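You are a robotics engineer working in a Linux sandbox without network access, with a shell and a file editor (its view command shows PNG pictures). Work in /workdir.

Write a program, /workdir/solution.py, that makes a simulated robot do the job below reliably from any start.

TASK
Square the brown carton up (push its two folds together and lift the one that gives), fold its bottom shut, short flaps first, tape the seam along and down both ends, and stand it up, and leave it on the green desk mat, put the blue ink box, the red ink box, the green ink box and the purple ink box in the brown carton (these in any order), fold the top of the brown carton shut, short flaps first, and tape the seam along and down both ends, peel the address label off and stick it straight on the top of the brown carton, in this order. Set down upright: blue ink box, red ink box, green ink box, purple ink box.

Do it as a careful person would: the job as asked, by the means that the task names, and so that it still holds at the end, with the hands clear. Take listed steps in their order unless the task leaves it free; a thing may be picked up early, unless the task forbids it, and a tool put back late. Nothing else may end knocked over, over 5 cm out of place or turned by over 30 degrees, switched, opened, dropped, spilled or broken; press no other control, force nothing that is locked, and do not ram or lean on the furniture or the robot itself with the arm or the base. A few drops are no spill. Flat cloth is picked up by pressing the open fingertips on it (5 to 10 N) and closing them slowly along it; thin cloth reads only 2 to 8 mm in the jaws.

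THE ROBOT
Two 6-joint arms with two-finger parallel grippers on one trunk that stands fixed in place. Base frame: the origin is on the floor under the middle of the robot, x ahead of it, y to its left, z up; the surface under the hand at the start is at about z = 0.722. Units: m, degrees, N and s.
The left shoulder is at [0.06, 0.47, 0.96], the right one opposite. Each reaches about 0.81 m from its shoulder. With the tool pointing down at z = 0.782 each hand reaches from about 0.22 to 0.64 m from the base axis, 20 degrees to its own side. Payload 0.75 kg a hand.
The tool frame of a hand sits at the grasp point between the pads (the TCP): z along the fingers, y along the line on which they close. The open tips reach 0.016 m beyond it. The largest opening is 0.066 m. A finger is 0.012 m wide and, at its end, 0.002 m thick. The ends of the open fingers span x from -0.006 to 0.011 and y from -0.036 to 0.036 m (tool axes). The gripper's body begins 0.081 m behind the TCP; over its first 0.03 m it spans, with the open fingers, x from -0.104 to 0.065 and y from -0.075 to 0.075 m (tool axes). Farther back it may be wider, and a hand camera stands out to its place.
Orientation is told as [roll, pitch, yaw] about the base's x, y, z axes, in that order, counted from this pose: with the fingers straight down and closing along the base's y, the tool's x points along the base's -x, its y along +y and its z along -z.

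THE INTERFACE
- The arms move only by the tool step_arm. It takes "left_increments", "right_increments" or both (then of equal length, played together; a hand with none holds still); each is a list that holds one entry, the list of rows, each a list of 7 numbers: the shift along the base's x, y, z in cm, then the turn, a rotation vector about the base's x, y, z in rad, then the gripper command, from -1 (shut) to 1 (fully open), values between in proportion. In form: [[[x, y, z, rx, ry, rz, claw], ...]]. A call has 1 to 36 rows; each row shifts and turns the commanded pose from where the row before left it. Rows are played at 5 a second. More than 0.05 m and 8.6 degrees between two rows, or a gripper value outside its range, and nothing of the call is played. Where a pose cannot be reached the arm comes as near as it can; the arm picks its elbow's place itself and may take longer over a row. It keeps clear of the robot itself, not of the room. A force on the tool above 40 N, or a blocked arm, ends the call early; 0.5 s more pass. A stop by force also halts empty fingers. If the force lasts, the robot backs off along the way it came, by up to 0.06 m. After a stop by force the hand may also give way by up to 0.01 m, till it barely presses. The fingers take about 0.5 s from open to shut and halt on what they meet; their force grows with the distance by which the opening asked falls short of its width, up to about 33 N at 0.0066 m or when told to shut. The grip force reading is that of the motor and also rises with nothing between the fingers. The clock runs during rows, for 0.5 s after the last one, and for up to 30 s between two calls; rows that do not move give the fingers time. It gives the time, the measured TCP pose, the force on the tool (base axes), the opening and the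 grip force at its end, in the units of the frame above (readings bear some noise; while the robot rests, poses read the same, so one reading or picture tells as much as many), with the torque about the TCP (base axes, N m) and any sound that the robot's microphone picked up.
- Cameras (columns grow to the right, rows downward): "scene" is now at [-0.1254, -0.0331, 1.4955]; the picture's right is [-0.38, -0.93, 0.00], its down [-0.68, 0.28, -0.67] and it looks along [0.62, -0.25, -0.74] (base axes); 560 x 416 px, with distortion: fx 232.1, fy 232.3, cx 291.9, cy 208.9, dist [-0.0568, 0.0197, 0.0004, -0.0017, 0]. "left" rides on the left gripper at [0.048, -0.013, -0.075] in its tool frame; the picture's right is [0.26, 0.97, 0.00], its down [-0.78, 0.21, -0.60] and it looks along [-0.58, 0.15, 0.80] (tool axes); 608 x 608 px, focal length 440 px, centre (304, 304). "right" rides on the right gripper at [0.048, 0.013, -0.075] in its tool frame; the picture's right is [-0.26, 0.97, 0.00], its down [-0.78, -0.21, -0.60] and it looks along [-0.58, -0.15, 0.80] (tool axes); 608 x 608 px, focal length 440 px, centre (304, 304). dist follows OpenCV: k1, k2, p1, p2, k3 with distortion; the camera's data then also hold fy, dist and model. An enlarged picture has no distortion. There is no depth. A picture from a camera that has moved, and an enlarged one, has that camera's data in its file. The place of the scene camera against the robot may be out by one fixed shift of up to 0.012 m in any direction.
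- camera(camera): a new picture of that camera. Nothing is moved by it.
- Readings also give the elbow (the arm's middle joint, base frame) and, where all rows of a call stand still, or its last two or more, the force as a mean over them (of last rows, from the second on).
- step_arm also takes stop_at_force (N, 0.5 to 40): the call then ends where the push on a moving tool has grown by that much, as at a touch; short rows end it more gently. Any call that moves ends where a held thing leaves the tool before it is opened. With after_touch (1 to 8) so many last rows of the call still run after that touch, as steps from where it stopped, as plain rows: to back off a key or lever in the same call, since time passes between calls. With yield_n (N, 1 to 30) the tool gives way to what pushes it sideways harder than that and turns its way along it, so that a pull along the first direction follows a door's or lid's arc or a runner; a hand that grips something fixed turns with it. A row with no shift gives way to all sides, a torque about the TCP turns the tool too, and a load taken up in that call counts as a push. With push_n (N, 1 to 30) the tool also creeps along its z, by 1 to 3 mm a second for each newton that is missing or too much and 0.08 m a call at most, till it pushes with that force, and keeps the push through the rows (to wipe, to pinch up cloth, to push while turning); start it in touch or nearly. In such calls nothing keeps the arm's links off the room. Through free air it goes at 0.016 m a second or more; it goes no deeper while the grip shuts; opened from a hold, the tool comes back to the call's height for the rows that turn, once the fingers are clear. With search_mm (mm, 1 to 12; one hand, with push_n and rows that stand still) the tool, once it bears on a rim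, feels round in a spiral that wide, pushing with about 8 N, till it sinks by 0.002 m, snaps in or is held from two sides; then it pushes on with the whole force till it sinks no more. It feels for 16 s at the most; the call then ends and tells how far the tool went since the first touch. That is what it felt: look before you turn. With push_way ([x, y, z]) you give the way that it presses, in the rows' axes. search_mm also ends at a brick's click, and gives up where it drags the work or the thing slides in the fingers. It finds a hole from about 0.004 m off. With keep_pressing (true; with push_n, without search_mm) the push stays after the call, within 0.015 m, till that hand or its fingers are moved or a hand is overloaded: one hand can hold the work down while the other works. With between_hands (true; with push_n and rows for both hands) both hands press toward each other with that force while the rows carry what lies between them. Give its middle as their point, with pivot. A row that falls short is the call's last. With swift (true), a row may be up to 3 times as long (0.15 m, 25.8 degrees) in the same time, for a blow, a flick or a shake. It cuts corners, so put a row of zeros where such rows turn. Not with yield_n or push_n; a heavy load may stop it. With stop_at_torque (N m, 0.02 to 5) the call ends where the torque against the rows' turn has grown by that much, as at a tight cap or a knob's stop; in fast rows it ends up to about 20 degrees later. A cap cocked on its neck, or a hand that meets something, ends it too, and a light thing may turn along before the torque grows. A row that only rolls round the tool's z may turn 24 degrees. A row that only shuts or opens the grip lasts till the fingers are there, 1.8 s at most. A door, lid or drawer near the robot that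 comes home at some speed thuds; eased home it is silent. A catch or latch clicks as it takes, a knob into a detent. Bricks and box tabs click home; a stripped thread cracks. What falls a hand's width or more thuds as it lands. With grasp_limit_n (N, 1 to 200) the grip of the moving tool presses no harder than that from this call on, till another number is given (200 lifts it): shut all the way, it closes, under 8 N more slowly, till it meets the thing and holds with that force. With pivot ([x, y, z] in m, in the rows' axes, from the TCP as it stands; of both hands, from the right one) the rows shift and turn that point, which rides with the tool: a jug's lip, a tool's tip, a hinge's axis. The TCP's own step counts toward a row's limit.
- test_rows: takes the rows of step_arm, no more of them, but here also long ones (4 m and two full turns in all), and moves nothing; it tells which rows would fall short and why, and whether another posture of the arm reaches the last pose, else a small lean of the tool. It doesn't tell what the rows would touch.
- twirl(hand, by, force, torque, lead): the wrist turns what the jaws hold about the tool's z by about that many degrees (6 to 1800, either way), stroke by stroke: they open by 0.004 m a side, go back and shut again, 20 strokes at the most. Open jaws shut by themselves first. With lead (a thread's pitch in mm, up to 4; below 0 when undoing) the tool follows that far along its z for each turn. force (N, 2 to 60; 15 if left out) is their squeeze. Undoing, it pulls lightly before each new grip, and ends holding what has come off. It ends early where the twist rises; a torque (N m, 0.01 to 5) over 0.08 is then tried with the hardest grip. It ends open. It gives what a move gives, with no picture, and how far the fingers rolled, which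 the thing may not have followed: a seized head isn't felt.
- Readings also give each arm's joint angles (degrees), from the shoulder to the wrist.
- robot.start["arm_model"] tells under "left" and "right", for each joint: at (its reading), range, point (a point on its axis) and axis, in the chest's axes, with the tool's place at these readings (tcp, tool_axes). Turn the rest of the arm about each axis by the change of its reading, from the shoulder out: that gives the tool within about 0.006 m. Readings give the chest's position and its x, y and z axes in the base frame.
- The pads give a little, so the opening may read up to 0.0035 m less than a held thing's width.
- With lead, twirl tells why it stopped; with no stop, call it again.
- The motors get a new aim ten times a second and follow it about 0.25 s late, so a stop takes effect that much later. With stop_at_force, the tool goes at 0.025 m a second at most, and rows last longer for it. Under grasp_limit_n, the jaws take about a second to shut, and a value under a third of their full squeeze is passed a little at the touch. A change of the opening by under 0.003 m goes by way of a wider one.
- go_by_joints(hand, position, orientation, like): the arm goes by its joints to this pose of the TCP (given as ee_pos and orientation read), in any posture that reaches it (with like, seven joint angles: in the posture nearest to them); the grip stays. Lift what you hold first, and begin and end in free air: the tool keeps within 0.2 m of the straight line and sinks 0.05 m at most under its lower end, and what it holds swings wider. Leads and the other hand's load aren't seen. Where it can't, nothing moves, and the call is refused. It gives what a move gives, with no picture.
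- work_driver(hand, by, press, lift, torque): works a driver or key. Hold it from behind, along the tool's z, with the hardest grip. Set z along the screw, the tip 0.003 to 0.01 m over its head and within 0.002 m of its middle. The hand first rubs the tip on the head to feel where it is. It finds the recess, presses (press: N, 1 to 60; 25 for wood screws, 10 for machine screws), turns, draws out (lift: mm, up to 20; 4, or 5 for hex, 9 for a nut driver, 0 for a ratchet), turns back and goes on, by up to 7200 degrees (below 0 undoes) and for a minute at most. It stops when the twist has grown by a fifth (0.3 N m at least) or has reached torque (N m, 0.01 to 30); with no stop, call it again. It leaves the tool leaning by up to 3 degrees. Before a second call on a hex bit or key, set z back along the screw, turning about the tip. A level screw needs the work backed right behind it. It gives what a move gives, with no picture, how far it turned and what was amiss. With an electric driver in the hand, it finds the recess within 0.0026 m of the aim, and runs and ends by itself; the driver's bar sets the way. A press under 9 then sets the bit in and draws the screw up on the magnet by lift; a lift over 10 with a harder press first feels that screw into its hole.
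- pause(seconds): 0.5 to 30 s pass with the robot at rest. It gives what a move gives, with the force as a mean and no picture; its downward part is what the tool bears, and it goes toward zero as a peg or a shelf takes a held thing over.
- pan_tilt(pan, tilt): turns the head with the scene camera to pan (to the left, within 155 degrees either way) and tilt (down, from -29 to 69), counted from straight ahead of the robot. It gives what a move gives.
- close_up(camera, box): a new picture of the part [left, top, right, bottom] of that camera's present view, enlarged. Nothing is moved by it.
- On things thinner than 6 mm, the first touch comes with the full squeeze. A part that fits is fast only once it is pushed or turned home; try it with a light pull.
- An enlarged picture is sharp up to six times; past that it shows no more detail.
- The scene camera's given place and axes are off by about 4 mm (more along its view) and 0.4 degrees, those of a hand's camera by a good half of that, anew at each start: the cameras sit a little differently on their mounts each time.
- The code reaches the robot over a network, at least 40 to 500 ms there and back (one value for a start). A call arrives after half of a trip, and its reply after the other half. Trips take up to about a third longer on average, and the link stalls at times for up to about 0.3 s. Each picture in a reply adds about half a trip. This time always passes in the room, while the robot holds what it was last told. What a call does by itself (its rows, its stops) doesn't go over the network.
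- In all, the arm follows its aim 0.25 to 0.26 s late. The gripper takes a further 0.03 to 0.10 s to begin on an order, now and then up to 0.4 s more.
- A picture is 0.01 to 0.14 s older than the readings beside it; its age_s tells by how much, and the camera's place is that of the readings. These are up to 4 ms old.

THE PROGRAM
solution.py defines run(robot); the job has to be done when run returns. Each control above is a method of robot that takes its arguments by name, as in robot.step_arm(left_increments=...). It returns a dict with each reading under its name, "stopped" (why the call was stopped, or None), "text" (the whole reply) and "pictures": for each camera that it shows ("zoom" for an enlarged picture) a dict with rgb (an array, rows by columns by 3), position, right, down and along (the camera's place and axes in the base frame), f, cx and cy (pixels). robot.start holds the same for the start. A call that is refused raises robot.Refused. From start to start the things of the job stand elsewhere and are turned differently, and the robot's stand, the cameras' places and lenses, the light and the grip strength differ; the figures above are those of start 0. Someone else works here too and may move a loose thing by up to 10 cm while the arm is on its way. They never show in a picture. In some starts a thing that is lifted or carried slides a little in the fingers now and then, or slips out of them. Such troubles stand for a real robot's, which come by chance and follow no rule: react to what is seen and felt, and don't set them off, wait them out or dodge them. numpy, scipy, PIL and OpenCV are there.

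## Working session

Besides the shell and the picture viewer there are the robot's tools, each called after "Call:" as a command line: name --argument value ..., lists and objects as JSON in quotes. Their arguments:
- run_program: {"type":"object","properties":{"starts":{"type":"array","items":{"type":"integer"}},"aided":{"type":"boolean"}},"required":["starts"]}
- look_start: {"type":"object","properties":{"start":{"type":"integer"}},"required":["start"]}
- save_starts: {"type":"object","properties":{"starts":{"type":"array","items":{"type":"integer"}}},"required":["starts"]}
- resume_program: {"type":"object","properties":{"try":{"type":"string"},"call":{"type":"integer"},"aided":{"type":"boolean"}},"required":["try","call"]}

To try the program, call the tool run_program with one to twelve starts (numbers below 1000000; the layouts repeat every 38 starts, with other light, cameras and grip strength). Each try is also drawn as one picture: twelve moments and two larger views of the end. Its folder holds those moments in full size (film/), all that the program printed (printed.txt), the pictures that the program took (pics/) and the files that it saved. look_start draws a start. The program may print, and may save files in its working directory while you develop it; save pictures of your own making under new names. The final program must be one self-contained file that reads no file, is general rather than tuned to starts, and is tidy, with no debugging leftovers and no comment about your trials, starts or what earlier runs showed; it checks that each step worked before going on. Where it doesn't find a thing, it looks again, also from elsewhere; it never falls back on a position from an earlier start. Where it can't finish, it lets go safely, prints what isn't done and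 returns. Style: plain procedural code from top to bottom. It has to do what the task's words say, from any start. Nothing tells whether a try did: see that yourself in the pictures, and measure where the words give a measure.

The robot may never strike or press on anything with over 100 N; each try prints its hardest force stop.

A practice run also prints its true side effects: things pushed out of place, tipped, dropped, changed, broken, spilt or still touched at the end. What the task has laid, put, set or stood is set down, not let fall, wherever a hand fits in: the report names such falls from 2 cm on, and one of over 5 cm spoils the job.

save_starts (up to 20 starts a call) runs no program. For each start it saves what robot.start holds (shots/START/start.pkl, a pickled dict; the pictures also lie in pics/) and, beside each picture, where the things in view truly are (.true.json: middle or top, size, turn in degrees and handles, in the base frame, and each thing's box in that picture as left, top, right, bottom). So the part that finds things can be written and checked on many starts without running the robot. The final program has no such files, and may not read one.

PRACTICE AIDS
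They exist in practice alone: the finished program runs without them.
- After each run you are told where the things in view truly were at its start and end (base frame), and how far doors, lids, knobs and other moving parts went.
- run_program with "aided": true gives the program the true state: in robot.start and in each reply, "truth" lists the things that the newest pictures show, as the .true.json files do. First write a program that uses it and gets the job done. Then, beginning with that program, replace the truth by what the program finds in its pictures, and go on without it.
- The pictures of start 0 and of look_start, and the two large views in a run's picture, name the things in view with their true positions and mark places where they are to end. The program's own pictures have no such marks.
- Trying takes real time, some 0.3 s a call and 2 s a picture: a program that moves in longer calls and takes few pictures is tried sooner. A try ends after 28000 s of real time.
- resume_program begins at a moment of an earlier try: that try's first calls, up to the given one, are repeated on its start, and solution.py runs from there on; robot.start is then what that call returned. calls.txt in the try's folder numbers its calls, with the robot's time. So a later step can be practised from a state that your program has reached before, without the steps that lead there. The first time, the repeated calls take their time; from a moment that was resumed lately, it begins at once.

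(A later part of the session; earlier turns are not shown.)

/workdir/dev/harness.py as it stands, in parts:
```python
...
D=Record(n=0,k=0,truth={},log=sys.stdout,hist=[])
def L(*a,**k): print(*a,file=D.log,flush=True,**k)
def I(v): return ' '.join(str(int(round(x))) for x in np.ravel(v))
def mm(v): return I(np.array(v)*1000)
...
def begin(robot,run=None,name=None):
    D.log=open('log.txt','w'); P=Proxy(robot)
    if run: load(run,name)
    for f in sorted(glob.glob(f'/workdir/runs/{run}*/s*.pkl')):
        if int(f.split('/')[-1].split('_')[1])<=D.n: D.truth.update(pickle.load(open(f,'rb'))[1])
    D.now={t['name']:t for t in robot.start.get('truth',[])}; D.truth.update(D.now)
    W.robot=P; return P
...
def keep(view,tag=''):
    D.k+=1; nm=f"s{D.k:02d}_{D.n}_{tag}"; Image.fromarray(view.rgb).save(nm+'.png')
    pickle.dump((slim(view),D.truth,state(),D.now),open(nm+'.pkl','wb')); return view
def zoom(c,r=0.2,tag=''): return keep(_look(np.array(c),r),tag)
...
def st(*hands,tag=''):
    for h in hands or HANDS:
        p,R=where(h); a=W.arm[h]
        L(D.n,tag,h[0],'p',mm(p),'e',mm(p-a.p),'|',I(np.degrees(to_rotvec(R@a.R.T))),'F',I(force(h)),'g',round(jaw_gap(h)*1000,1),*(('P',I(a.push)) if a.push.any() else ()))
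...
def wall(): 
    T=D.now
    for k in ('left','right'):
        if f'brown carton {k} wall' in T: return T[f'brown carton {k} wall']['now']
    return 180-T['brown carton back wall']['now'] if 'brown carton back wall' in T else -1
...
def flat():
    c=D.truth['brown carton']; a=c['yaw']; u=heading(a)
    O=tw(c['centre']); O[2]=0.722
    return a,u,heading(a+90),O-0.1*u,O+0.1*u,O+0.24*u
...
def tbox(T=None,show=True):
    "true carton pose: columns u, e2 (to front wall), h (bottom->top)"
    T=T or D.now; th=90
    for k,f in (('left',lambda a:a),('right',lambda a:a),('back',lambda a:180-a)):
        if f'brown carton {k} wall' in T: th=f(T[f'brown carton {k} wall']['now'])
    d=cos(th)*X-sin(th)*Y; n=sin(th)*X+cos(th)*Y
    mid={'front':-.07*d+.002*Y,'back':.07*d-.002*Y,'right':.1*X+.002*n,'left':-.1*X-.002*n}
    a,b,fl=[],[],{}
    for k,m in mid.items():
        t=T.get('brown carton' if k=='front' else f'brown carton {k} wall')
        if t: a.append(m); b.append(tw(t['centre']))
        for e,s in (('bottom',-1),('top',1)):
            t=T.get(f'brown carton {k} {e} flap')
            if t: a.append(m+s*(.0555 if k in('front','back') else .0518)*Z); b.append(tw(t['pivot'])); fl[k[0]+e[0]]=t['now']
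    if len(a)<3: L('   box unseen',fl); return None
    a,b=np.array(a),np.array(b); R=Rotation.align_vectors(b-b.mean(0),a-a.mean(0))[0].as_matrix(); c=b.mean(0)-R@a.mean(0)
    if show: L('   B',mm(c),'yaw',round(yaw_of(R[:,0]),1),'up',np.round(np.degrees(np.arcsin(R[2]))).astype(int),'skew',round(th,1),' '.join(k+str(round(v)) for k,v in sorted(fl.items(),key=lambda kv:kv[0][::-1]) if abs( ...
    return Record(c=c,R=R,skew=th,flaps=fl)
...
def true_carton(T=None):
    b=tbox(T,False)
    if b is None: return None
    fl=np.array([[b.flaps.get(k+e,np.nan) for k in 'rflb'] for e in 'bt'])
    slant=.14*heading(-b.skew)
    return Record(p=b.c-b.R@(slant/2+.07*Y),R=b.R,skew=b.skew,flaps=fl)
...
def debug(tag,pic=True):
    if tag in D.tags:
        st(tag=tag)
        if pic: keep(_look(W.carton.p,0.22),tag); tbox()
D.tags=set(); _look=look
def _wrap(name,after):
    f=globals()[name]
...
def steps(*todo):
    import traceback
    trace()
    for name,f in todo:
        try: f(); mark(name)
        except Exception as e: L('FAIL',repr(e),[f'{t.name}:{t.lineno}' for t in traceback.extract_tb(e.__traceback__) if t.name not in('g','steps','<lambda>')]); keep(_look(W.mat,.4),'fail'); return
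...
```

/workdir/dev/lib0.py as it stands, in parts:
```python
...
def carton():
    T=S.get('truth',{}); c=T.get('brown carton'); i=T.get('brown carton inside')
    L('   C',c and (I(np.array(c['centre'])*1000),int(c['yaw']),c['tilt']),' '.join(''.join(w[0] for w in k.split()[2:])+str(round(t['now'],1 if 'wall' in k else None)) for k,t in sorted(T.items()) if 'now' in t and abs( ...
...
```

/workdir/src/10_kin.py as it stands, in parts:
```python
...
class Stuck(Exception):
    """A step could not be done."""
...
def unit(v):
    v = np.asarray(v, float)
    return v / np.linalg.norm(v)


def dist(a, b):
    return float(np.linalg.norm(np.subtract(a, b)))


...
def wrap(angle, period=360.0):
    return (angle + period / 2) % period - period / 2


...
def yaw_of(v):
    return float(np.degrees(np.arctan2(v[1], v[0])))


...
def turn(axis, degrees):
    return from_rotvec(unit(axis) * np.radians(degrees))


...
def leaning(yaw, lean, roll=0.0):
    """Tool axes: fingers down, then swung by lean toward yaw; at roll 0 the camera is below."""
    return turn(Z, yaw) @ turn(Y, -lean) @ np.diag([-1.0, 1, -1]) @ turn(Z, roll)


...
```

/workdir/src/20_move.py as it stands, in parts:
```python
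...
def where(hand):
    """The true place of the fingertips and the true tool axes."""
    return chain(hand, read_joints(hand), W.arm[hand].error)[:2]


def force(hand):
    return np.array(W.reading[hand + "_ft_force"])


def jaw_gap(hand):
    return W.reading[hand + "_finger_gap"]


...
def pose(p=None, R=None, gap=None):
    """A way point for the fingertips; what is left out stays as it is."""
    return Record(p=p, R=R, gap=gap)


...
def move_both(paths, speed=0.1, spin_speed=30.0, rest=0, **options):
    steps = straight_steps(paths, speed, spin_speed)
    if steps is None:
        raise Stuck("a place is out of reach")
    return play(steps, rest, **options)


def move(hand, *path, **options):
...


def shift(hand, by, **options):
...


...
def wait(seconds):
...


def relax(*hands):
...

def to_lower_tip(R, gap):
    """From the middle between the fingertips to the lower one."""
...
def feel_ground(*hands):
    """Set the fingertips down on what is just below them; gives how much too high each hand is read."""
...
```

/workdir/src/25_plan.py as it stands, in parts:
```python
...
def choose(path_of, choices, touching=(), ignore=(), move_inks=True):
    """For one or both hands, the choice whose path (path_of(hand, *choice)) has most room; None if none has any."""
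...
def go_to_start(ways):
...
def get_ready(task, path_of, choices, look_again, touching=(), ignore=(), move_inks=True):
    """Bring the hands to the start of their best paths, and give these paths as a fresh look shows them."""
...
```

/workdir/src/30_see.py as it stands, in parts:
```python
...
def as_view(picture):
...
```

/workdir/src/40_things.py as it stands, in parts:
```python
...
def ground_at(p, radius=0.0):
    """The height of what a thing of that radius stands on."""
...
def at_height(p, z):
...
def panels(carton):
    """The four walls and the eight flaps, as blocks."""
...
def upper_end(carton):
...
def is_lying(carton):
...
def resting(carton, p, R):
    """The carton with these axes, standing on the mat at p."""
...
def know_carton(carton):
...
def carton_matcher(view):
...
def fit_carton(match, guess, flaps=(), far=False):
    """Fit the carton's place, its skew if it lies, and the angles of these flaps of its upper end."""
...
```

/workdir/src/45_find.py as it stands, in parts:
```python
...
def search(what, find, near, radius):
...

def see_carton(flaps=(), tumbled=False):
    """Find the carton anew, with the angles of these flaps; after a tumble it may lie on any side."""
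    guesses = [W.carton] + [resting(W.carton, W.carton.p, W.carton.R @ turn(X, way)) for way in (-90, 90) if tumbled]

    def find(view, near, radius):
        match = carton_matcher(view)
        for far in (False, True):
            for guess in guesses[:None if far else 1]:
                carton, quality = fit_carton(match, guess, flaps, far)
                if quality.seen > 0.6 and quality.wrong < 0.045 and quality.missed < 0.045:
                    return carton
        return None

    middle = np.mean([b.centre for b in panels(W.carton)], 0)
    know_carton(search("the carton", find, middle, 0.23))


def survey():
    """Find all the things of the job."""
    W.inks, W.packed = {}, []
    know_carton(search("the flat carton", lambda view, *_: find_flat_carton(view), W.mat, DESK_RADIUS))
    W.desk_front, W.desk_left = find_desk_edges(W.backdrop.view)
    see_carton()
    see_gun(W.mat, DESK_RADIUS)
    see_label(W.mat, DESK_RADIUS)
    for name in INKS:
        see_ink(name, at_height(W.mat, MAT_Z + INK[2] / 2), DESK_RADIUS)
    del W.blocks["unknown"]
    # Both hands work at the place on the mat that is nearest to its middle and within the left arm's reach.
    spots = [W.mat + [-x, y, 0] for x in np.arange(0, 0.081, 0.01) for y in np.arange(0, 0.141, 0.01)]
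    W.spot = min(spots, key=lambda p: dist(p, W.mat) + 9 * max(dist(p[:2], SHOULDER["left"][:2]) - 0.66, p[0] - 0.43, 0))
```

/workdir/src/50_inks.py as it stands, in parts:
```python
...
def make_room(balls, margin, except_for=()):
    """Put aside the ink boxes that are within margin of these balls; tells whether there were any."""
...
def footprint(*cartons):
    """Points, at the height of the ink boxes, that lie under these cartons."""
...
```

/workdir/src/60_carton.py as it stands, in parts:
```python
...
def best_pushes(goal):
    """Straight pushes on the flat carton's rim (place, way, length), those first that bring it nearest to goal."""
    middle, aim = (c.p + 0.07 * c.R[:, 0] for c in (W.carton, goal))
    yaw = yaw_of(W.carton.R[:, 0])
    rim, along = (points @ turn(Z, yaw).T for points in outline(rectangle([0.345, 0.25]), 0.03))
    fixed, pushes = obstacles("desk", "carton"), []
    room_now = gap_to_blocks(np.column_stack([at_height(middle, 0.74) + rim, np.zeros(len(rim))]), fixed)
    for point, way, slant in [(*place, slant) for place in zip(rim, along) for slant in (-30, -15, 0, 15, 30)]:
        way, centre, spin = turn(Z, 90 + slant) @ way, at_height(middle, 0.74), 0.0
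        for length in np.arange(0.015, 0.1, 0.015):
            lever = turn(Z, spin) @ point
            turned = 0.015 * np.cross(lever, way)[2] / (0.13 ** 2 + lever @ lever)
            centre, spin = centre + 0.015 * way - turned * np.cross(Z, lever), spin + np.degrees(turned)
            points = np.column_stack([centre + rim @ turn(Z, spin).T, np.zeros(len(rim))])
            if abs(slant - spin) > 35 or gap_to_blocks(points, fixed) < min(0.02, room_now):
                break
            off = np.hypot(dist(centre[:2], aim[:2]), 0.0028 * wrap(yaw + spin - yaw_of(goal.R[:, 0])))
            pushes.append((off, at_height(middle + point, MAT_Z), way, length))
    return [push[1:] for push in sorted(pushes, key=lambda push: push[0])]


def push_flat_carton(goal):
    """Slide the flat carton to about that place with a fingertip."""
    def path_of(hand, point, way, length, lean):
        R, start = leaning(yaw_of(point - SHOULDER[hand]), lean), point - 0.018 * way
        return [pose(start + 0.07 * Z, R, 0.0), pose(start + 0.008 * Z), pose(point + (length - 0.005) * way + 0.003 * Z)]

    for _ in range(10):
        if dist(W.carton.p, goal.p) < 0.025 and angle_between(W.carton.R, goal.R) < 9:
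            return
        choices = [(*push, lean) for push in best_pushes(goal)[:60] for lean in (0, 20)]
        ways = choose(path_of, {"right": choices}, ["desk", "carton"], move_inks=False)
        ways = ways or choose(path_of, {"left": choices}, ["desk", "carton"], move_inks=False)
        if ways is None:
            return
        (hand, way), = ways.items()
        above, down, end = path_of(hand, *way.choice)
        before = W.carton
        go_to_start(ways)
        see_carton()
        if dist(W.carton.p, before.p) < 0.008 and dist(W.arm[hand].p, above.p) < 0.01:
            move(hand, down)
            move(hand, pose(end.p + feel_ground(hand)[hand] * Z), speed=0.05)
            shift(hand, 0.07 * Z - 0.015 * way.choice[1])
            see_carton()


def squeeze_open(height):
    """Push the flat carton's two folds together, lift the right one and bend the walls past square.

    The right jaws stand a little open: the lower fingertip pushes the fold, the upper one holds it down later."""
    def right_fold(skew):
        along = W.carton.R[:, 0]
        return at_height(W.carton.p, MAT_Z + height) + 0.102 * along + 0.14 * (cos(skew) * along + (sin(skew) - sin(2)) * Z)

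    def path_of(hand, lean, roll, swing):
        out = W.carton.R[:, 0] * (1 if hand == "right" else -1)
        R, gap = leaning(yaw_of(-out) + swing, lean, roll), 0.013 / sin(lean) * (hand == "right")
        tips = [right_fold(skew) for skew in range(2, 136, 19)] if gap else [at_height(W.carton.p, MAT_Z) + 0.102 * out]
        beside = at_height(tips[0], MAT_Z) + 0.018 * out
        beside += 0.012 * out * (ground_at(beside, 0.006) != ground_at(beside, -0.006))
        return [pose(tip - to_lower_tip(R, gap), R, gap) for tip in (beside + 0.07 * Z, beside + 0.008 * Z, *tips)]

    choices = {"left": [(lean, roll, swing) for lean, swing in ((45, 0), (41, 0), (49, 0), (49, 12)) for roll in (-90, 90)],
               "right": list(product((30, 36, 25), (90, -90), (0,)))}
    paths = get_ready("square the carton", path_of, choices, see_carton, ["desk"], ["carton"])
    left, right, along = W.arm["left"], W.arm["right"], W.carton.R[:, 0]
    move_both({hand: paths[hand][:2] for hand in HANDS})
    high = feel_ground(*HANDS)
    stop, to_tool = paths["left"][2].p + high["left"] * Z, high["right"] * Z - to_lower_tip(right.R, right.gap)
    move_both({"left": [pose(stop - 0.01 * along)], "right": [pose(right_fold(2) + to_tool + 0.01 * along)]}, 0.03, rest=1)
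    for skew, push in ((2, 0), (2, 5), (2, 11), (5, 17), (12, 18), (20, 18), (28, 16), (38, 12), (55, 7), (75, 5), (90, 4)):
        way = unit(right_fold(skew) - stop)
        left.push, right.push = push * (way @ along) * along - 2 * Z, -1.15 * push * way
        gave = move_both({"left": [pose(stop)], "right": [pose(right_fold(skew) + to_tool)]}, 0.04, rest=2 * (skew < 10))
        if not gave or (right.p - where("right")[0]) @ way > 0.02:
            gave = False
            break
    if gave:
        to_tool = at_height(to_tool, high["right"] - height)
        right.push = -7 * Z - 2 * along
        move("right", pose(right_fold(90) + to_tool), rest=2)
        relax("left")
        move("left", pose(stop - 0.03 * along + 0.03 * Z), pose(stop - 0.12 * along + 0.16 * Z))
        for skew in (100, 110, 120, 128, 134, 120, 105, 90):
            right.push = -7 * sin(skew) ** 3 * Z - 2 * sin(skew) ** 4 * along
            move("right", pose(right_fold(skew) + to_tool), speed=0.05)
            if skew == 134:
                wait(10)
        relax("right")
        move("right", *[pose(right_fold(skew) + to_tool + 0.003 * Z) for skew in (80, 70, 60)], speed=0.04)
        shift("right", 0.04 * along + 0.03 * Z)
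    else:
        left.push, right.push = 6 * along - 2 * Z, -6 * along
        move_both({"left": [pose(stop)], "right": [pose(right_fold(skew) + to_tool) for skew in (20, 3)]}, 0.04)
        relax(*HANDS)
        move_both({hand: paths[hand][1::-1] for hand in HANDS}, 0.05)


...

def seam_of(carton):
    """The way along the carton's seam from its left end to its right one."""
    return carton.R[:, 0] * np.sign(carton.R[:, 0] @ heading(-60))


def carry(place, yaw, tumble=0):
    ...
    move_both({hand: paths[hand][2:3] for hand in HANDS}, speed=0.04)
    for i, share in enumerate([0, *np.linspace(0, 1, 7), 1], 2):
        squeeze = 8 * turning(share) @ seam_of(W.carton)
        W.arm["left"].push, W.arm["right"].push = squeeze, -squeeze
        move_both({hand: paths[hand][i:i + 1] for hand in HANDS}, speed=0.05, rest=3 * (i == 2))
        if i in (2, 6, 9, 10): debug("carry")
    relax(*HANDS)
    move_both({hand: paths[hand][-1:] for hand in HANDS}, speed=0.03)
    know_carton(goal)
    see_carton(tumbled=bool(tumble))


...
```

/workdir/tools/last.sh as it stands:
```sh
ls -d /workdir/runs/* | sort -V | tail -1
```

View /workdir/pics/m.png

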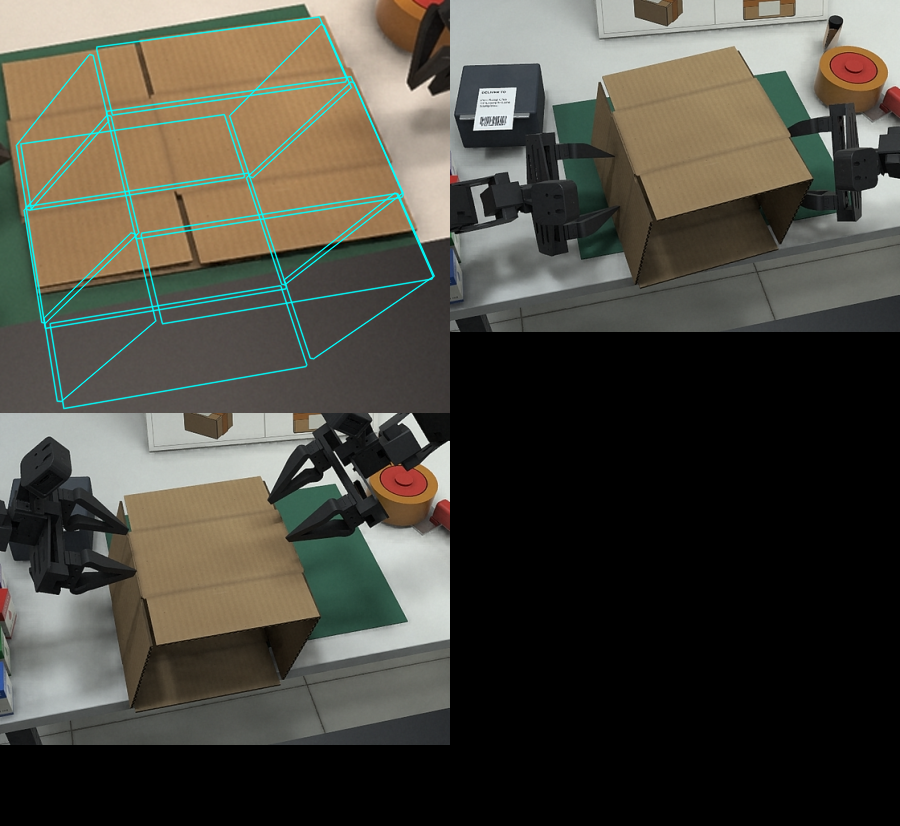

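```bash
cd /workdir && python3 - <<'E'
p='src/60_carton.py'; s=open(p).read()
s=s.replace('''        if not gave or (right''','''        debug("arc", False)
        if not gave or (right''')
s=s.replace('''        for skew in (100, 110, 120, 128, 134, 120, 105, 90):
''','''        for skew in (100, 110, 120, 128, 134, 120, 105, 95):
''').replace('''                wait(10)
''','''                wait(10)
            debug("over", False)
''').replace('''        move("right", *[pose(right_fold(skew) + to_tool + 0.003 * Z) for skew in (80, 70, 60)], speed=0.04)
        shift("right", 0.04 * along + 0.03 * Z)
''','''        move("right", pose(right_fold(85) + to_tool + 0.005 * Z), pose(right_fold(65) + to_tool + 0.04 * Z), speed=0.03)
''').replace('''"right": list(product((30, 36, 25), (90, -90), (0,)))}''','''"right": [(lean, roll, swing) for swing in (0, -15, -28) for lean in (30, 25, 36) for roll in (90, -90)]}''')
open(p,'w').write(s)
p='dev/harness.py'; s=open(p).read()
s=s.replace('''        st(tag=tag)
        if pic: keep(_look(W.carton.p,0.22),tag); tbox()''','''        if pic: keep(_look(W.carton.p,0.22),tag)
        b=true_carton(); F=lambda a:' '.join('-' if np.isnan(x) else str(round(x)) for x in a)
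        L(D.n,tag,*[f"{h[0]} e {mm(where(h)[0]-W.arm[h].p)} F {I(force(h))} |" for h in HANDS],b and f"{mm(b.p)} y{yaw_of(b.R[:,0]):.0f} up {I(np.degrees(np.arcsin(b.R[2])))} s{b.skew:.1f} {F(b.flaps[upper_end(b)]) if not is_lying(b) else ''}")''').replace("if len(a)<3: L('   box unseen',fl); return None","if len(a)<3: return None")
open(p,'w').write(s)
E
cat > solution.py <<'E'
import sys; sys.path.insert(0,'/workdir/dev')
from harness import *
def run(robot):
    P=begin(robot,'054_start0',118); D.tags={'arc','over'}
    def again():
        squeeze_open(.0035); debug('arc'); L(jaw_gap('right'))
    steps(('sq',again))
E
```

```text
(no output)
```

Call:
resume_program --try "054_start0" --call 118 --aided true

```text
start 0: the program ran to its end; ended at 297 s after 32 calls; force stops 0; side effects: none; picture: runs/055_start0/film.png
truly, at the start (base frame, m): brown carton middle [0.426, -0.186, 0.724], turned -82.0 degrees; green desk mat top [0.42, -0.19, 0.722], turned -90.0 degrees; blue ink box middle [0.327, 0.075, 0.751], turned -72.0 degrees; brown carton inside top [0.376, -0.192, 0.795], turned -82.0 degrees; red ink box middle [0.263, 0.171, 0.751], turned 127.0 degrees; green ink box middle [0.402, 0.077, 0.751], turned -108.0 degrees; purple ink box middle [0.355, 0.16, 0.751], turned -178.0 degrees; address label middle [0.506, 0.139, 0.795], turned -103.0 degrees; brown carton left bottom flap middle [0.335, -0.167, 0.73], turned to 0.0 degrees (shut 90.0, open 0.0); brown carton left wall middle [0.422, -0.156, 0.73], turned to 2.0 degrees (shut 90.0, open 0.0); brown carton front bottom flap middle [0.335, -0.198, 0.724], turned to 0.0 degrees (shut 90.0, open 0.0); label feeder middle [0.545, 0.13, 0.757], turned -103.0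 degrees; brown carton left top flap middle [0.508, -0.144, 0.73], turned to 0.0 degrees (shut 90.0, open 0.0); brown carton front top flap middle [0.516, -0.174, 0.724], turned to 0.0 degrees (shut 90.0, open 0.0); brown carton back bottom flap middle [0.354, -0.337, 0.733], turned to 0.0 degrees (shut 90.0, open 0.0); brown carton back wall middle [0.444, -0.324, 0.733], turned to 178.0 degrees (shut 90.0, open 0.0)
truly, at the end (base frame, m): brown carton middle [0.367, -0.2, 0.724], turned -93.0 degrees; blue ink box middle [0.406, 0.181, 0.751], turned -91.0 degrees; red ink box middle [0.263, 0.171, 0.751], turned 127.0 degrees; green ink box middle [0.298, 0.123, 0.751], turned 160.0 degrees; purple ink box middle [0.355, 0.16, 0.751], turned -178.0 degrees; address label middle [0.506, 0.139, 0.795], turned -103.0 degrees; brown carton right wall middle [0.362, -0.304, 0.796], turned to 88.1 degrees (shut 90.0, open 0.0); brown carton back wall middle [0.367, -0.205, 0.867], turned to 91.9 degrees (shut 90.0, open 0.0); brown carton right top flap middle [0.45, -0.308, 0.795], turned to -0.1 degrees (shut 90.0, open 0.0); brown carton right bottom flap middle [0.275, -0.3, 0.795], turned to -0.0 degrees (shut 90.0, open 0.0); brown carton back top flap middle [0.458, -0.209, 0.867], turned to 0.5 degrees (shut 90.0, open 0.0); brown carton back bottom flap middle [0.275, -0.201, 0.867], turned to 0.0 degrees (shut 90.0, open 0.0); brown carton left wall middle [0.371, -0.101, 0.796], turned to 88.1 degrees (shut 90.0, open 0.0); brown carton left top flap middle [0.458, -0.105, 0.796], turned to 0.0 degrees (shut 90.0, open 0.0); brown carton left bottom flap middle [0.284, -0.097, 0.796], turned to 0.0 degrees (shut 90.0, open 0.0); label feeder middle [0.545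, 0.13, 0.757], turned -103.0 degrees
truly, parts that move: brown carton left bottom flap turns from 90 (shut) to 0 (open) degrees: 0 at the start, 0 to 0 on the way, 0 at the end; brown carton left wall turns from 90 (shut) to 0 (open) degrees: 2 at the start, 2 to 135 on the way, 88.1 at the end; brown carton front bottom flap turns from 90 (shut) to 0 (open) degrees: 0 at the start, 0 to 0.1 on the way, 0.1 at the end; brown carton left top flap turns from 90 (shut) to 0 (open) degrees: 0 at the start, 0 to 0 on the way, 0 at the end; brown carton front top flap turns from 90 (shut) to 0 (open) degrees: 0 at the start, 0 to 0.2 on the way, 0.2 at the end; brown carton back bottom flap turns from 90 (shut) to 0 (open) degrees: 0 at the start, 0 to 0 on the way, 0 at the end; brown carton back wall turns from 90 (shut) to 0 (open) degrees: 178 at the start, 45 to 178 on the way, 91.9 at the end; brown carton back top flap turns from 90 (shut) to 0 (open) degrees: 0 at the start, 0 to 0.6 on the way, 0.5 at the end
```

```bash
cd /workdir; D=$(sh tools/last.sh); cat $D/log.txt | cut -c1-160; tail -c 600 $D/printed.txt
```

```text
118 choose squeeze_open l(45,-90,0) r1.00 r(30,90,0) r1.00 0s
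121 carton 381 -171 -93 err 2 0 0 y-0.1 t0 skew 2/2 flaps 0 0 0 0 / - 0 0 1 (- - 0 0) q 98 2 1 x1
124 ground {'l': 3.4, 'r': 0.8}
126 arc l e 6 4 0 F -6 9 8 | r e 2 0 2 F 5 -2 -6 | 378 -171 796 y-93 up 0 -90 0 s2.0 
127 arc l e 3 0 0 F -4 10 6 | r e 2 5 2 F 3 -3 -3 | 379 -168 796 y-93 up 0 -90 0 s2.0 
128 arc l e 4 0 0 F -4 17 7 | r e 2 5 2 F 2 -9 -4 | 379 -168 796 y-93 up 0 -90 0 s2.0 
129 arc l e 4 -1 0 F 0 16 7 | r e 1 5 2 F 4 -15 -6 | 379 -167 797 y-94 up 1 -89 0 s2.0 
130 arc l e 5 -1 0 F 4 14 5 | r e 1 2 2 F 3 -17 -6 | 380 -164 803 y-94 up 4 -86 0 s2.0 
131 arc l e 5 -1 0 F 1 19 7 | r e 2 -1 2 F 1 -18 -3 | 380 -159 808 y-93 up 7 -83 0 s2.0 
132 arc l e 4 -1 0 F -1 16 5 | r e 0 4 3 F 2 -13 0 | 379 -169 796 y-94 up 0 -90 0 s27.4 
133 arc l e 4 -1 0 F 1 10 4 | r e 0 3 2 F -1 -11 -1 | 379 -169 796 y-94 up 0 -90 0 s36.9 
134 arc l e 4 0 -1 F 4 1 2 | r e -1 1 2 F -1 -6 0 | 379 -169 796 y-94 up 0 -90 0 s53.2 
135 arc l e 4 0 -1 F 0 5 5 | r e 1 0 3 F -1 -4 2 | 380 -170 796 y-93 up 0 -90 0 s73.7 
136 arc l e 4 0 0 F -2 6 5 | r e 2 2 5 F -5 -4 9 | 380 -170 797 y-93 up -1 -89 0 s90.2 
139 over l e 0 1 -3 F 7 -7 -4 | r e 2 10 14 F -5 0 19 | 380 -170 796 y-93 up 0 -90 0 s103.1 
140 over l e 1 1 -2 F 6 -6 -3 | r e 3 11 12 F -1 2 16 | 380 -170 796 y-93 up 0 -90 0 s113.7 
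141 over l e 1 1 -2 F 6 -5 -4 | r e -2 5 2 F -4 -1 6 | 374 -189 796 y-92 up 0 -90 0 s130.3 
142 over l e 0 2 -2 F 5 -5 -3 | r e 2 -1 5 F -6 -6 11 | 375 -188 796 y-92 up 0 -90 0 s135.0 
144 over l e 0 2 0 F 4 -4 -2 | r e 9 0 14 F -5 -7 19 | 382 -175 796 y-94 up 0 -90 0 s135.0 
145 over l e 0 2 0 F 3 -3 -2 | r e -3 4 1 F 6 5 -2 | 374 -191 796 y-93 up 0 -90 0 s130.7 
146 over l e -1 2 0 F 2 -3 -3 | r e -3 6 3 F 6 4 1 | 373 -198 796 y-92 up 0 -90 0 s118.9 
147 over l e -1 2 0 F 3 -2 -2 | r e -2 11 7 F 4 6 7 | 374 -199 796 y-92 up 0 -90 0 s110.5 
149 arc l e -1 2 0 F 2 -2 -2 | r e -1 1 0 F 7 1 -2 | 374 -198 796 y-92 up 0 -90 0 s88.1 
0.026
== mark sq call 150 t 297.2
```

```bash
cd /workdir && cat > solution.py <<'E'
import sys; sys.path.insert(0,'/workdir/dev')
from harness import *
def run(robot):
    P=begin(robot,'054_start0',118); left,right=W.arm['left'],W.arm['right']; zoom(W.carton.p,.3)
    todo=((45,0,30,3.5),(45,0,30,1.5),(45,0,30,-.5),(45,0,30,5.5),(45,2,30,3.5),(45,3.5,30,3.5),(45,5,30,3.5),(50,0,30,3.5),(40,0,30,3.5),(45,2,30,1.5),(45,0,20,0),(45,0,30,3.5))
    for k,(ll,lh,rl,rh) in enumerate(todo):
        a,u,v,A,B,C=flat(); A=A-.002*u; C=C+.002*u
        Rl,Rr=leaning(a,ll,-90),leaning(a+180,rl,90); g=.013/sin(rl); fk=g/2*(sin(rl)*Z-cos(rl)*u)
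        move_both({'left':[pose(A-.015*u+.008*Z,Rl,0)],'right':[pose(C+.02*u+.008*Z+fk,Rr,g)]})
        high=feel_ground(*HANDS)
        stop=A+(high['left']+lh/1000)*Z; fold=C+(high['right']+rh/1000)*Z+fk
        move_both({"left": [pose(stop - 0.01 * u)], "right": [pose(fold+.01*u)]}, speed=0.03, rest=1)
        out=[]
        for push,rise in ((0,0),(5,0),(10,0),(11,.008),(13,.008),(15,.008)):
            way=unit(fold+rise*Z-stop); left.push,right.push=push*way-2*Z*(lh==0),-1.15*push*way
            ok=move_both({"left": [pose(stop)], "right": [pose(fold + rise * Z)]}, speed=0.03, rest=2)
            if push==10:
                pl,pr=where('left')[0],where('right')[0]-fk
                out.append('z %.1f %.1f d %.1f'%(1000*(pl[2]-MAT_Z-high['left']),1000*(pr[2]-MAT_Z-high['right']),1000*dist(pl,pr)))
                if k==0:
                    for h in HANDS: keep(as_view(P.close_up(camera=h,box=[230,270,380,420])['pictures']['zoom']),h)
            if push>5: out.append(f"{push}:{wall()}({force('right')@u:.0f})")
            if wall()>2.6 or not ok: break
        L((ll,lh,rl,rh),mm(list(high.values())),*out)
        left.push,right.push=5*u-2*Z,-5*u
        move_both({"left": [pose(stop)], "right": [pose(fold)]}, speed=0.03, rest=1); relax(*HANDS)
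        move_both({"left": [pose(stop-.015*u+.002*Z)], "right": [pose(fold+.02*u)]}, speed=0.05)
E
```

```text
(no output)
```

Call:
resume_program --try "054_start0" --call 118 --aided true

```text
start 0: the program ran to its end; ended at 442 s after 147 calls; force stops 0; side effects: none; picture: runs/056_start0/film.png
truly, at the start (base frame, m): brown carton middle [0.426, -0.186, 0.724], turned -82.0 degrees; green desk mat top [0.42, -0.19, 0.722], turned -90.0 degrees; blue ink box middle [0.327, 0.075, 0.751], turned -72.0 degrees; brown carton inside top [0.376, -0.192, 0.795], turned -82.0 degrees; red ink box middle [0.263, 0.171, 0.751], turned 127.0 degrees; green ink box middle [0.402, 0.077, 0.751], turned -108.0 degrees; purple ink box middle [0.355, 0.16, 0.751], turned -178.0 degrees; address label middle [0.506, 0.139, 0.795], turned -103.0 degrees; brown carton left bottom flap middle [0.335, -0.167, 0.73], turned to 0.0 degrees (shut 90.0, open 0.0); brown carton left wall middle [0.422, -0.156, 0.73], turned to 2.0 degrees (shut 90.0, open 0.0); brown carton front bottom flap middle [0.335, -0.198, 0.724], turned to 0.0 degrees (shut 90.0, open 0.0); label feeder middle [0.545, 0.13, 0.757], turned -103.0 degrees; brown carton left top flap middle [0.508, -0.144, 0.73], turned to 0.0 degrees (shut 90.0, open 0.0); brown carton front top flap middle [0.516, -0.174, 0.724], turned to 0.0 degrees (shut 90.0, open 0.0); brown carton back bottom flap middle [0.354, -0.337, 0.733], turned to 0.0 degrees (shut 90.0, open 0.0); brown carton back wall middle [0.444, -0.324, 0.733], turned to 178.0 degrees (shut 90.0, open 0.0)
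truly, at the end (base frame, m): brown carton middle [0.342, -0.191, 0.724], turned -96.0 degrees; green desk mat top [0.42, -0.19, 0.722], turned -90.0 degrees; blue ink box middle [0.406, 0.181, 0.751], turned -91.0 degrees; brown carton inside top [0.293, -0.185, 0.795], turned -96.0 degrees; red ink box middle [0.263, 0.171, 0.751], turned 127.0 degrees; green ink box middle [0.298, 0.123, 0.751], turned 160.0 degrees; purple ink box middle [0.355, 0.16, 0.751], turned -178.0 degrees; address label middle [0.506, 0.139, 0.795], turned -103.0 degrees; brown carton right wall middle [0.323, -0.36, 0.726], turned to 2.0 degrees (shut 90.0, open 0.0); brown carton left wall middle [0.345, -0.161, 0.73], turned to 2.0 degrees (shut 90.0, open 0.0); brown carton back wall middle [0.327, -0.33, 0.733], turned to 178.0 degrees (shut 90.0, open 0.0); brown carton right top flap middle [0.41, -0.369, 0.726], turned to -0.0 degrees (shut 90.0, open 0.0); brown carton left top flap middle [0.432, -0.17, 0.73], turned to 0.0 degrees (shut 90.0, open 0.0); brown carton left bottom flap middle [0.258, -0.151, 0.73], turned to 0.0 degrees (shut 90.0, open 0.0); red tape gun middle [0.414, -0.521, 0.749], turned 7.0 degrees; brown carton back bottom flap middle [0.236, -0.32, 0.733], turned to 0.0 degrees (shut 90.0, open 0.0)
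truly, parts that move: brown carton left bottom flap turns from 90 (shut) to 0 (open) degrees: 0 at the start, 0 to 0 on the way, 0 at the end; brown carton left wall turns from 90 (shut) to 0 (open) degrees: 2 at the start, 2 to 4.6 on the way, 2 at the end; brown carton front bottom flap turns from 90 (shut) to 0 (open) degrees: 0 at the start, 0 to 0 on the way, 0 at the end; brown carton left top flap turns from 90 (shut) to 0 (open) degrees: 0 at the start, 0 to 0 on the way, 0 at the end; brown carton front top flap turns from 90 (shut) to 0 (open) degrees: 0 at the start, 0 to 0 on the way, 0 at the end; brown carton back bottom flap turns from 90 (shut) to 0 (open) degrees: 0 at the start, 0 to 0 on the way, 0 at the end; brown carton back wall turns from 90 (shut) to 0 (open) degrees: 178 at the start, 175.4 to 178 on the way, 178 at the end; brown carton right wall turns from 90 (shut) to 0 (open) degrees: 2 at the start, 2 to 4.6 on the way, 2 at the end
```

```bash
cd /workdir; D=$(sh tools/last.sh); cat $D/log.txt | cut -c1-160; tail -c 600 $D/printed.txt; python3 tools/mont.py 2 450 $D/s*_left.png $D/s*_right.png
```

```text
(45, 0, 30, 3.5) 4 1 z 0.0 5.5 d 338.7 10:2.0(8) 11:2.0(10) 13:2.0(11) 15:2.0(12)
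(45, 0, 30, 1.5) 3 1 z -0.2 2.6 d 337.7 10:2.0(7) 11:2.0(8) 13:2.0(9) 15:2.0(11)
(45, 0, 30, -0.5) 4 1 z -0.9 1.0 d 337.2 10:2.0(7) 11:2.0(6) 13:2.0(9) 15:2.0(13)
(45, 0, 30, 5.5) 3 1 z 1.4 6.5 d 338.9 10:2.0(6) 11:2.0(8) 13:2.0(10) 15:4.6(12)
(45, 2, 30, 3.5) 4 1 z 1.3 4.1 d 338.5 10:2.0(8) 11:2.0(10) 13:2.0(9) 15:2.0(13)
(45, 3.5, 30, 3.5) 3 0 z 3.2 3.2 d 338.0 10:2.0(8) 11:2.0(10) 13:2.0(9) 15:2.0(11)
(45, 5, 30, 3.5) 3 1 z 4.4 4.1 d 338.2 10:2.0(7) 11:2.0(9) 13:2.0(8) 15:2.0(11)
(50, 0, 30, 3.5) 3 1 z 0.3 3.3 d 338.1 10:2.0(7) 11:2.0(6) 13:2.0(8) 15:2.0(10)
(40, 0, 30, 3.5) 3 1 z -0.4 4.1 d 339.0 10:2.0(8) 11:2.0(7) 13:2.0(11) 15:2.0(12)
(45, 2, 30, 1.5) 3 1 z 0.9 1.9 d 337.8 10:2.0(7) 11:2.0(9) 13:2.0(8) 15:2.0(12)
(45, 0, 20, 0) 4 0 z -0.4 -0.4 d 336.9 10:2.0(6) 11:2.0(7) 13:2.0(11) 15:2.0(11)
(45, 0, 30, 3.5) 3 1 z 0.7 3.5 d 338.4 10:2.0(6) 11:2.0(6) 13:2.0(10) 15:2.0(11)
```

View /workdir/pics/m.png

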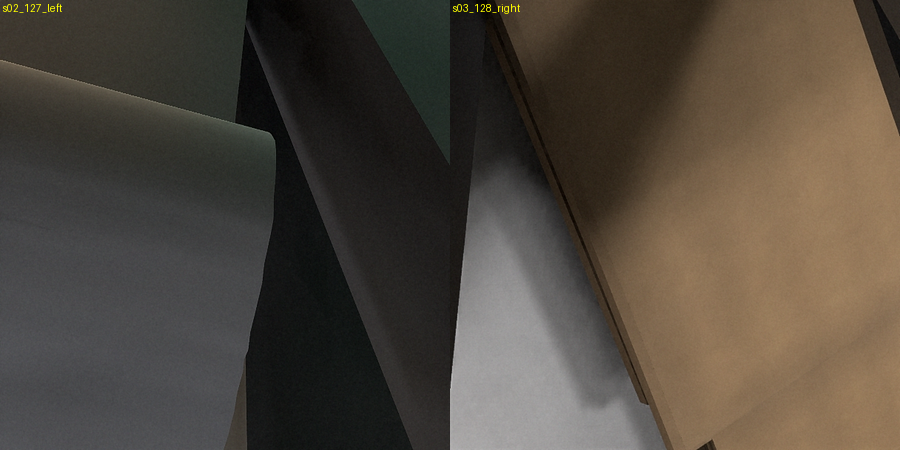

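```bash
cd /workdir
python3 - <<'E'
p='src/60_carton.py'; s=open(p).read()
a=s.index('def push_flat_carton'); b=s.index('def seam_of')
s=s[:a]+'''def push_flat_carton(goal):
    """Slide the flat carton toward that place with a fingertip; False if no hand can."""
    def path_of(hand, point, way, length, lean, swing):
        R, start = leaning(yaw_of(way) + swing, lean), point - 0.018 * way
        return [pose(start + 0.07 * Z, R, 0.0), pose(start + 0.012 * Z), pose(point + (length - 0.005) * way + 0.003 * Z)]

    stances = ((0, 0), (0, 180), (20, 0), (25, 70), (25, -70), (38, 90), (38, -90))
    choices = [(*push, *stance) for push in best_pushes(goal)[:80] for stance in stances]
    options = [choose(path_of, {hand: choices}, ["desk", "carton"], move_inks=False) for hand in HANDS]
    if not any(options):
        return False
    ways = max(filter(None, options), key=lambda ways: max(way.score for way in ways.values()))
    (hand, way), = ways.items()
    above, down, end = path_of(hand, *way.choice)
    before = W.carton
    go_to_start(ways)
    see_carton()
    if dist(W.carton.p, before.p) < 0.008 and move(hand, down):
        move(hand, pose(end.p + feel_ground(hand)[hand] * Z), speed=0.05)
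        shift(hand, 0.07 * Z - 0.015 * way.choice[1])
        see_carton()
    return True


def right_fold(skew):
    along = W.carton.R[:, 0]
    return at_height(W.carton.p, MAT_Z + 0.002) + 0.102 * along + 0.14 * (cos(skew) * along + sin(skew) * Z)


def path_to_folds(hand, lean, roll, swing):
    """The right jaws stand a little open: the lower fingertip pushes the fold, the upper one holds it down later."""
    out = W.carton.R[:, 0] * (1 if hand == "right" else -1)
    R, gap = leaning(yaw_of(-out) + swing, lean, roll), 0.013 / sin(lean) * (hand == "right")
    tips = [right_fold(skew) for skew in range(2, 136, 19)] if gap else [at_height(W.carton.p, MAT_Z) + 0.102 * out]
    beside = at_height(tips[0], MAT_Z) + 0.018 * out
    beside += 0.012 * out * (ground_at(beside, 0.006) != ground_at(beside, -0.006))
    return [pose(tip - to_lower_tip(R, gap), R, gap) for tip in (beside + 0.07 * Z, beside + 0.01 * Z, *tips)]


SQUEEZES = {"left": [(lean, roll, swing) for lean, swing in ((45, 0), (41, 0), (49, 0), (49, 12)) for roll in (-90, 90)],
            "right": [(lean, roll, swing) for swing in (0, -15, -28) for lean in (30, 25, 36) for roll in (90, -90)]}


def squeeze_open(higher):
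    """Push the flat carton's two folds together, lift the right one and bend the walls past square."""
    def squeeze(skew, push):
        way = unit(right_fold(skew) - stop)
        left.push, right.push = push * (way @ along) * along - 2 * Z, -1.15 * push * way
        went = move_both({"left": [pose(stop)], "right": [pose(right_fold(skew) + to_tool + trim * Z)]}, 0.04, rest=2 * (skew < 10))
        debug("arc", False)
        return went

    paths = get_ready("square the carton", path_to_folds, SQUEEZES, see_carton, ["desk"], ["carton"])
    left, right, along = W.arm["left"], W.arm["right"], W.carton.R[:, 0]
    move_both({hand: paths[hand][:2] for hand in HANDS})
    high, trim = feel_ground(*HANDS), higher - 0.001
    stop, to_tool = paths["left"][2].p + high["left"] * Z, high["right"] * Z - to_lower_tip(right.R, right.gap)
    for _ in range(4):  # The fold only gives if it is pushed just between its two layers.
        relax(*HANDS)
        move_both({"left": [pose(stop - 0.008 * along)],
                   "right": [pose(right_fold(2) + to_tool + trim * Z + 0.01 * along)]}, 0.03, rest=1)
        squeeze(2, 1)
        squeeze(2, 8)
        error = (where("right")[0] - to_tool - right_fold(2))[2] - higher
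        if abs(error) < 0.0008:
            break
        trim -= 0.8 * error
    gave = all(squeeze(*step) for step in ((2, 13), (5, 17), (12, 18), (20, 18), (28, 16), (38, 12)))
    if not gave or dist(where("left")[0], where("right")[0] - to_tool) > 0.333:
        squeeze(20, 6)
        squeeze(3, 6)
        relax(*HANDS)
        move_both({hand: paths[hand][1::-1] for hand in HANDS}, 0.05)
        return
    for step in ((55, 7), (75, 5), (90, 4)):
        squeeze(*step)
    to_tool = at_height(to_tool, high["right"] - 0.005)
    for skew in (90, 100, 110, 120, 130, 120, 105, 95):
        right.push = -6 * sin(skew) ** 3 * Z - 2 * sin(skew) ** 4 * along
        move("right", pose(right_fold(skew) + to_tool), speed=0.05)
        debug("over", False)
        if skew == 90:
            relax("left")
            move("left", pose(stop - 0.03 * along + 0.03 * Z), pose(stop - 0.12 * along + 0.16 * Z))
        if skew == 130:
            wait(8)
    relax("right")
    move("right", pose(right_fold(85) + to_tool + 0.005 * Z), pose(right_fold(65) + to_tool + 0.04 * Z), speed=0.03)


def square_up():
    lying = turn(Z, -92) @ turn(X, -90)
    goal = resting(W.carton, [max(min(W.spot[0], W.mat[0] - 0.04), W.desk_front + 0.11),
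                              max(W.spot[1] - 0.07, W.mat[1] + 0.06)], lying)
    for higher in (0, -0.0013, 0.0013, 0, -0.0026, 0.0026):
        make_room(footprint(W.carton), 0.025)
        make_room(np.array([[*W.spot, 0.17]]), 0.0)
        for _ in range(10):
            ways = choose(path_to_folds, SQUEEZES, ["desk"], ["carton"])
            if ways and min(way.room for way in ways.values()) > 0.4 and W.carton.p[0] < 0.49:
                break
            make_room(footprint(goal, resting(goal, (goal.p + W.carton.p) / 2, W.carton.R)), 0.05)
            if not push_flat_carton(goal):
                break
        squeeze_open(higher)
        see_carton(others=[Record(**{**vars(W.carton), "skew": 80.0})])
        if W.carton.skew > 30:
            return
    raise Stuck("the carton does not open")


'''+s[b:]
s=s.replace('''    return [push[1:] for push in sorted(pushes, key=lambda push: push[0])]''','''    now = np.hypot(dist(middle[:2], aim[:2]), 0.0028 * wrap(yaw - yaw_of(goal.R[:, 0])))
    return [push[1:] for push in sorted(pushes, key=lambda push: push[0]) if push[0] < now - 0.003]''')
s=s.replace('''    know_carton(goal)
    see_carton(tumbled=bool(tumble))
''','''    know_carton(goal)
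    see_carton(others=[resting(goal, place, goal.R @ turn(X, way)) for way in (-90, 90) if tumble])
''')
open(p,'w').write(s)

p='src/45_find.py'; s=open(p).read()
a=s.index('def see_carton'); b=s.index('def survey')
s=s[:a]+'''def see_carton(flaps=(), others=()):
    """Find the carton anew, with the angles of these flaps; it may also be like one of the others."""
    def find(view, near, radius):
        match = carton_matcher(view)
        for far, slack in ((False, 0.03), (True, 0.045)):
            fits = [fit_carton(match, guess, flaps, far) for guess in (W.carton, *others)]
            carton, quality = min(fits, key=lambda fit: fit[1].cost)
            if quality.seen > 0.6 and quality.wrong < slack and quality.missed < slack:
                return carton
        return None

    middle = np.mean([b.centre for carton in (W.carton, *others) for b in panels(carton)], 0)
    know_carton(search("the carton", find, middle, 0.23))


'''+s[b:]
open(p,'w').write(s)
E
```

```text
(no output)
```

```bash
cd /workdir && tail -n +4 runs/034*/solution.py | head -32; echo ------; tail -n +4 runs/036*/solution.py; grep " B " runs/036*/log.txt | cut -c1-100 | sed -n '1,22p'
```

```text
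    P=begin(robot,'033',154)
    b=tbox(D.truth); u=heading(-90.7); c=np.array([.401,-.073,.848]); a=yaw_of(u)
    def look_(): zoom([0.42,-0.08,0.88],0.2); return tbox()
    S={'left':-1,'right':1}
    def at(h,phi,off=0.0,r=0.042):
        n=S[h]*u; d=cos(phi)*Z-sin(phi)*n; m=cos(phi)*n+sin(phi)*Z
        return pose(c+0.1*n+0.052*Z+r*d+(0.0055+off)*m,leaning(yaw_of(-n),np.interp(phi,[0,90,135,165],[50,35,20,12]),S[h]*90),0)
    def sweep(*ps,rest=1): move_both({h:[at(h,p) for p in ps] for h in HANDS},speed=0.04,rest=rest)
    note(P.pause(seconds=30))
    sweep(120,105,90,75,60,45,30); look_()
    sweep(45,60,75,90,105,120,135); note(P.pause(seconds=30)); note(P.pause(seconds=30)); look_()
    sweep(120,105,90,75,60,45,30); look_()
    for i in range(4): sweep(45,60,75,90,105,120,135,120,105,90,75,60,45,30)
    look_()
    sweep(45,60,75,90,105,120,135,150,165); look_(); st()
    sweep(150,135,120,105,90,75,60,45,30); look_()
    mark('short')
------
    P=begin(robot,'034',170)
    u=heading(-90.6); c=np.array([.403,-.073,.848]); v=np.cross(Z,u)
    def look_(): zoom([0.42,-0.08,0.88],0.2); return tbox()
    S={'left':-1,'right':1}
    def at(h,phi,off=0.0,r=0.042):
        n=S[h]*u; d=cos(phi)*Z-sin(phi)*n; m=cos(phi)*n+sin(phi)*Z
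        return pose(c+0.1*n+0.052*Z+r*d+(0.0055+off)*m,leaning(yaw_of(-n),np.interp(phi,[0,90,135,165],[50,35,20,12]),S[h]*90),0)
    def sweep(*ps,rest=0): move_both({h:[at(h,p) for p in ps] for h in HANDS},speed=0.04,rest=rest)
    for h in HANDS: lean_in(h,6)
    sweep(165); note(P.pause(seconds=15)); look_(); st()
    for h in HANDS: W.arm[h].push=0*Z
    sweep(150,135,120,105,90,75,60)
    move_both({h:[pose(W.arm[h].p+0.03*S[h]*u+0.08*Z)] for h in HANDS}); b=look_()
    u=heading(yaw_of(b.R[:,0])); c=b.c; v=np.cross(Z,u)
    def at(h,phi,off=0.0,r=0.058):
        n=S[h]*v; d=cos(phi)*Z-sin(phi)*n; m=cos(phi)*n+sin(phi)*Z
        R=leaning(yaw_of(-S[h]*u)+15,45,0)
        return pose(c+0.07*n+0.0565*Z+r*d+(0.0055+off)*m-0.007*R[:,0],R,0)
    move_both({h:[at(h,0,0.012,0.1)] for h in HANDS}); move_both({h:[at(h,0,0.012)] for h in HANDS}); settle(*HANDS)
    for phi in (0,8,16,24,32,40,50,60,70,80,90,90):
        sweep(phi); 
        if phi in (16,32,50,70,90): look_(); st()
        for h in HANDS: lean_in(h,14)
    note(P.pause(seconds=15))
    for h in HANDS: W.arm[h].push=0*Z
    sweep(75,60,45,30); move_both({h:[pose(W.arm[h].p+0.03*S[h]*u+0.05*Z)] for h in HANDS}); b=look_()
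    mark('long')
    h='right'; G=tw([0.446, -0.547, 0.749]); Rg=turn(Z,7)
    grip=np.array([-0.046,-0.018,-0.019]); Rt=leaning(0,0,0)
    p=G+Rg@grip; R=Rg@Rt
    approach(h,pose(p+0.08*Z,R,0.055)); move(h,pose(p),speed=0.06,rest=1); set_jaws(h,0.0,rest=5); st(h)
    W.arm[h].load=Record(mass=0.4,centre=(np.array([0.03,0,0])-grip)@Rt,balls=np.array([[*((np.array(c)-grip)@Rt),r] for c,r in (([0.038,0.01,0],0.06),(ROLLER_,0.035),([-0.14,-0.018,0],0.02))]))
    shift(h,0.2*Z,speed=0.05,rest=3); st(h); zoom(p+0.2*Z,0.25); tgun()
    c=b.c
    move('left',pose(c-0.06*u+0.12*Z,leaning(yaw_of(u),55,0),OPEN)); settle('left')
    move('left',pose(c-0.06*u+0.058*Z),speed=0.03,rest=2); look_(); st('left')
    mark('hold')
   B 402 -73 848 yaw -90.5 up [  0   0 -90] skew 89.3 fb-2 lb144 rb144
   B 404 -73 848 yaw -90.5 up [  0   0 -90] skew 89.3 fb-2 lb87 rb88
   B 407 -74 848 yaw -91.4 up [  0   0 -90] skew 90.3 bb12 fb10 lb87 rb87 ft1
   B 409 -75 848 yaw -91.7 up [  0   0 -90] skew 91.0 bb33 fb18 lb87 rb87
   B 410 -75 848 yaw -91.6 up [  0   0 -90] skew 91.4 bb55 fb35 lb88 rb87 bt5
   B 410 -77 848 yaw -91.6 up [  0   0 -90] skew 89.8 bb70 fb64 lb88 rb88
   B 411 -77 848 yaw -91.4 up [  0   0 -90] skew 89.1 bb90 fb88 lb90 rb90
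   B 411 -77 848 yaw -91.3 up [  0   0 -90] skew 89.0 bb90 fb90 lb90 rb90
   B 412 -76 848 yaw -91.4 up [  0   0 -90] skew 88.4 bb53 fb53 lb88 rb88
   B 412 -76 848 yaw -91.4 up [  0   0 -90] skew 88.4 bb88 fb88 lb90 rb90
```

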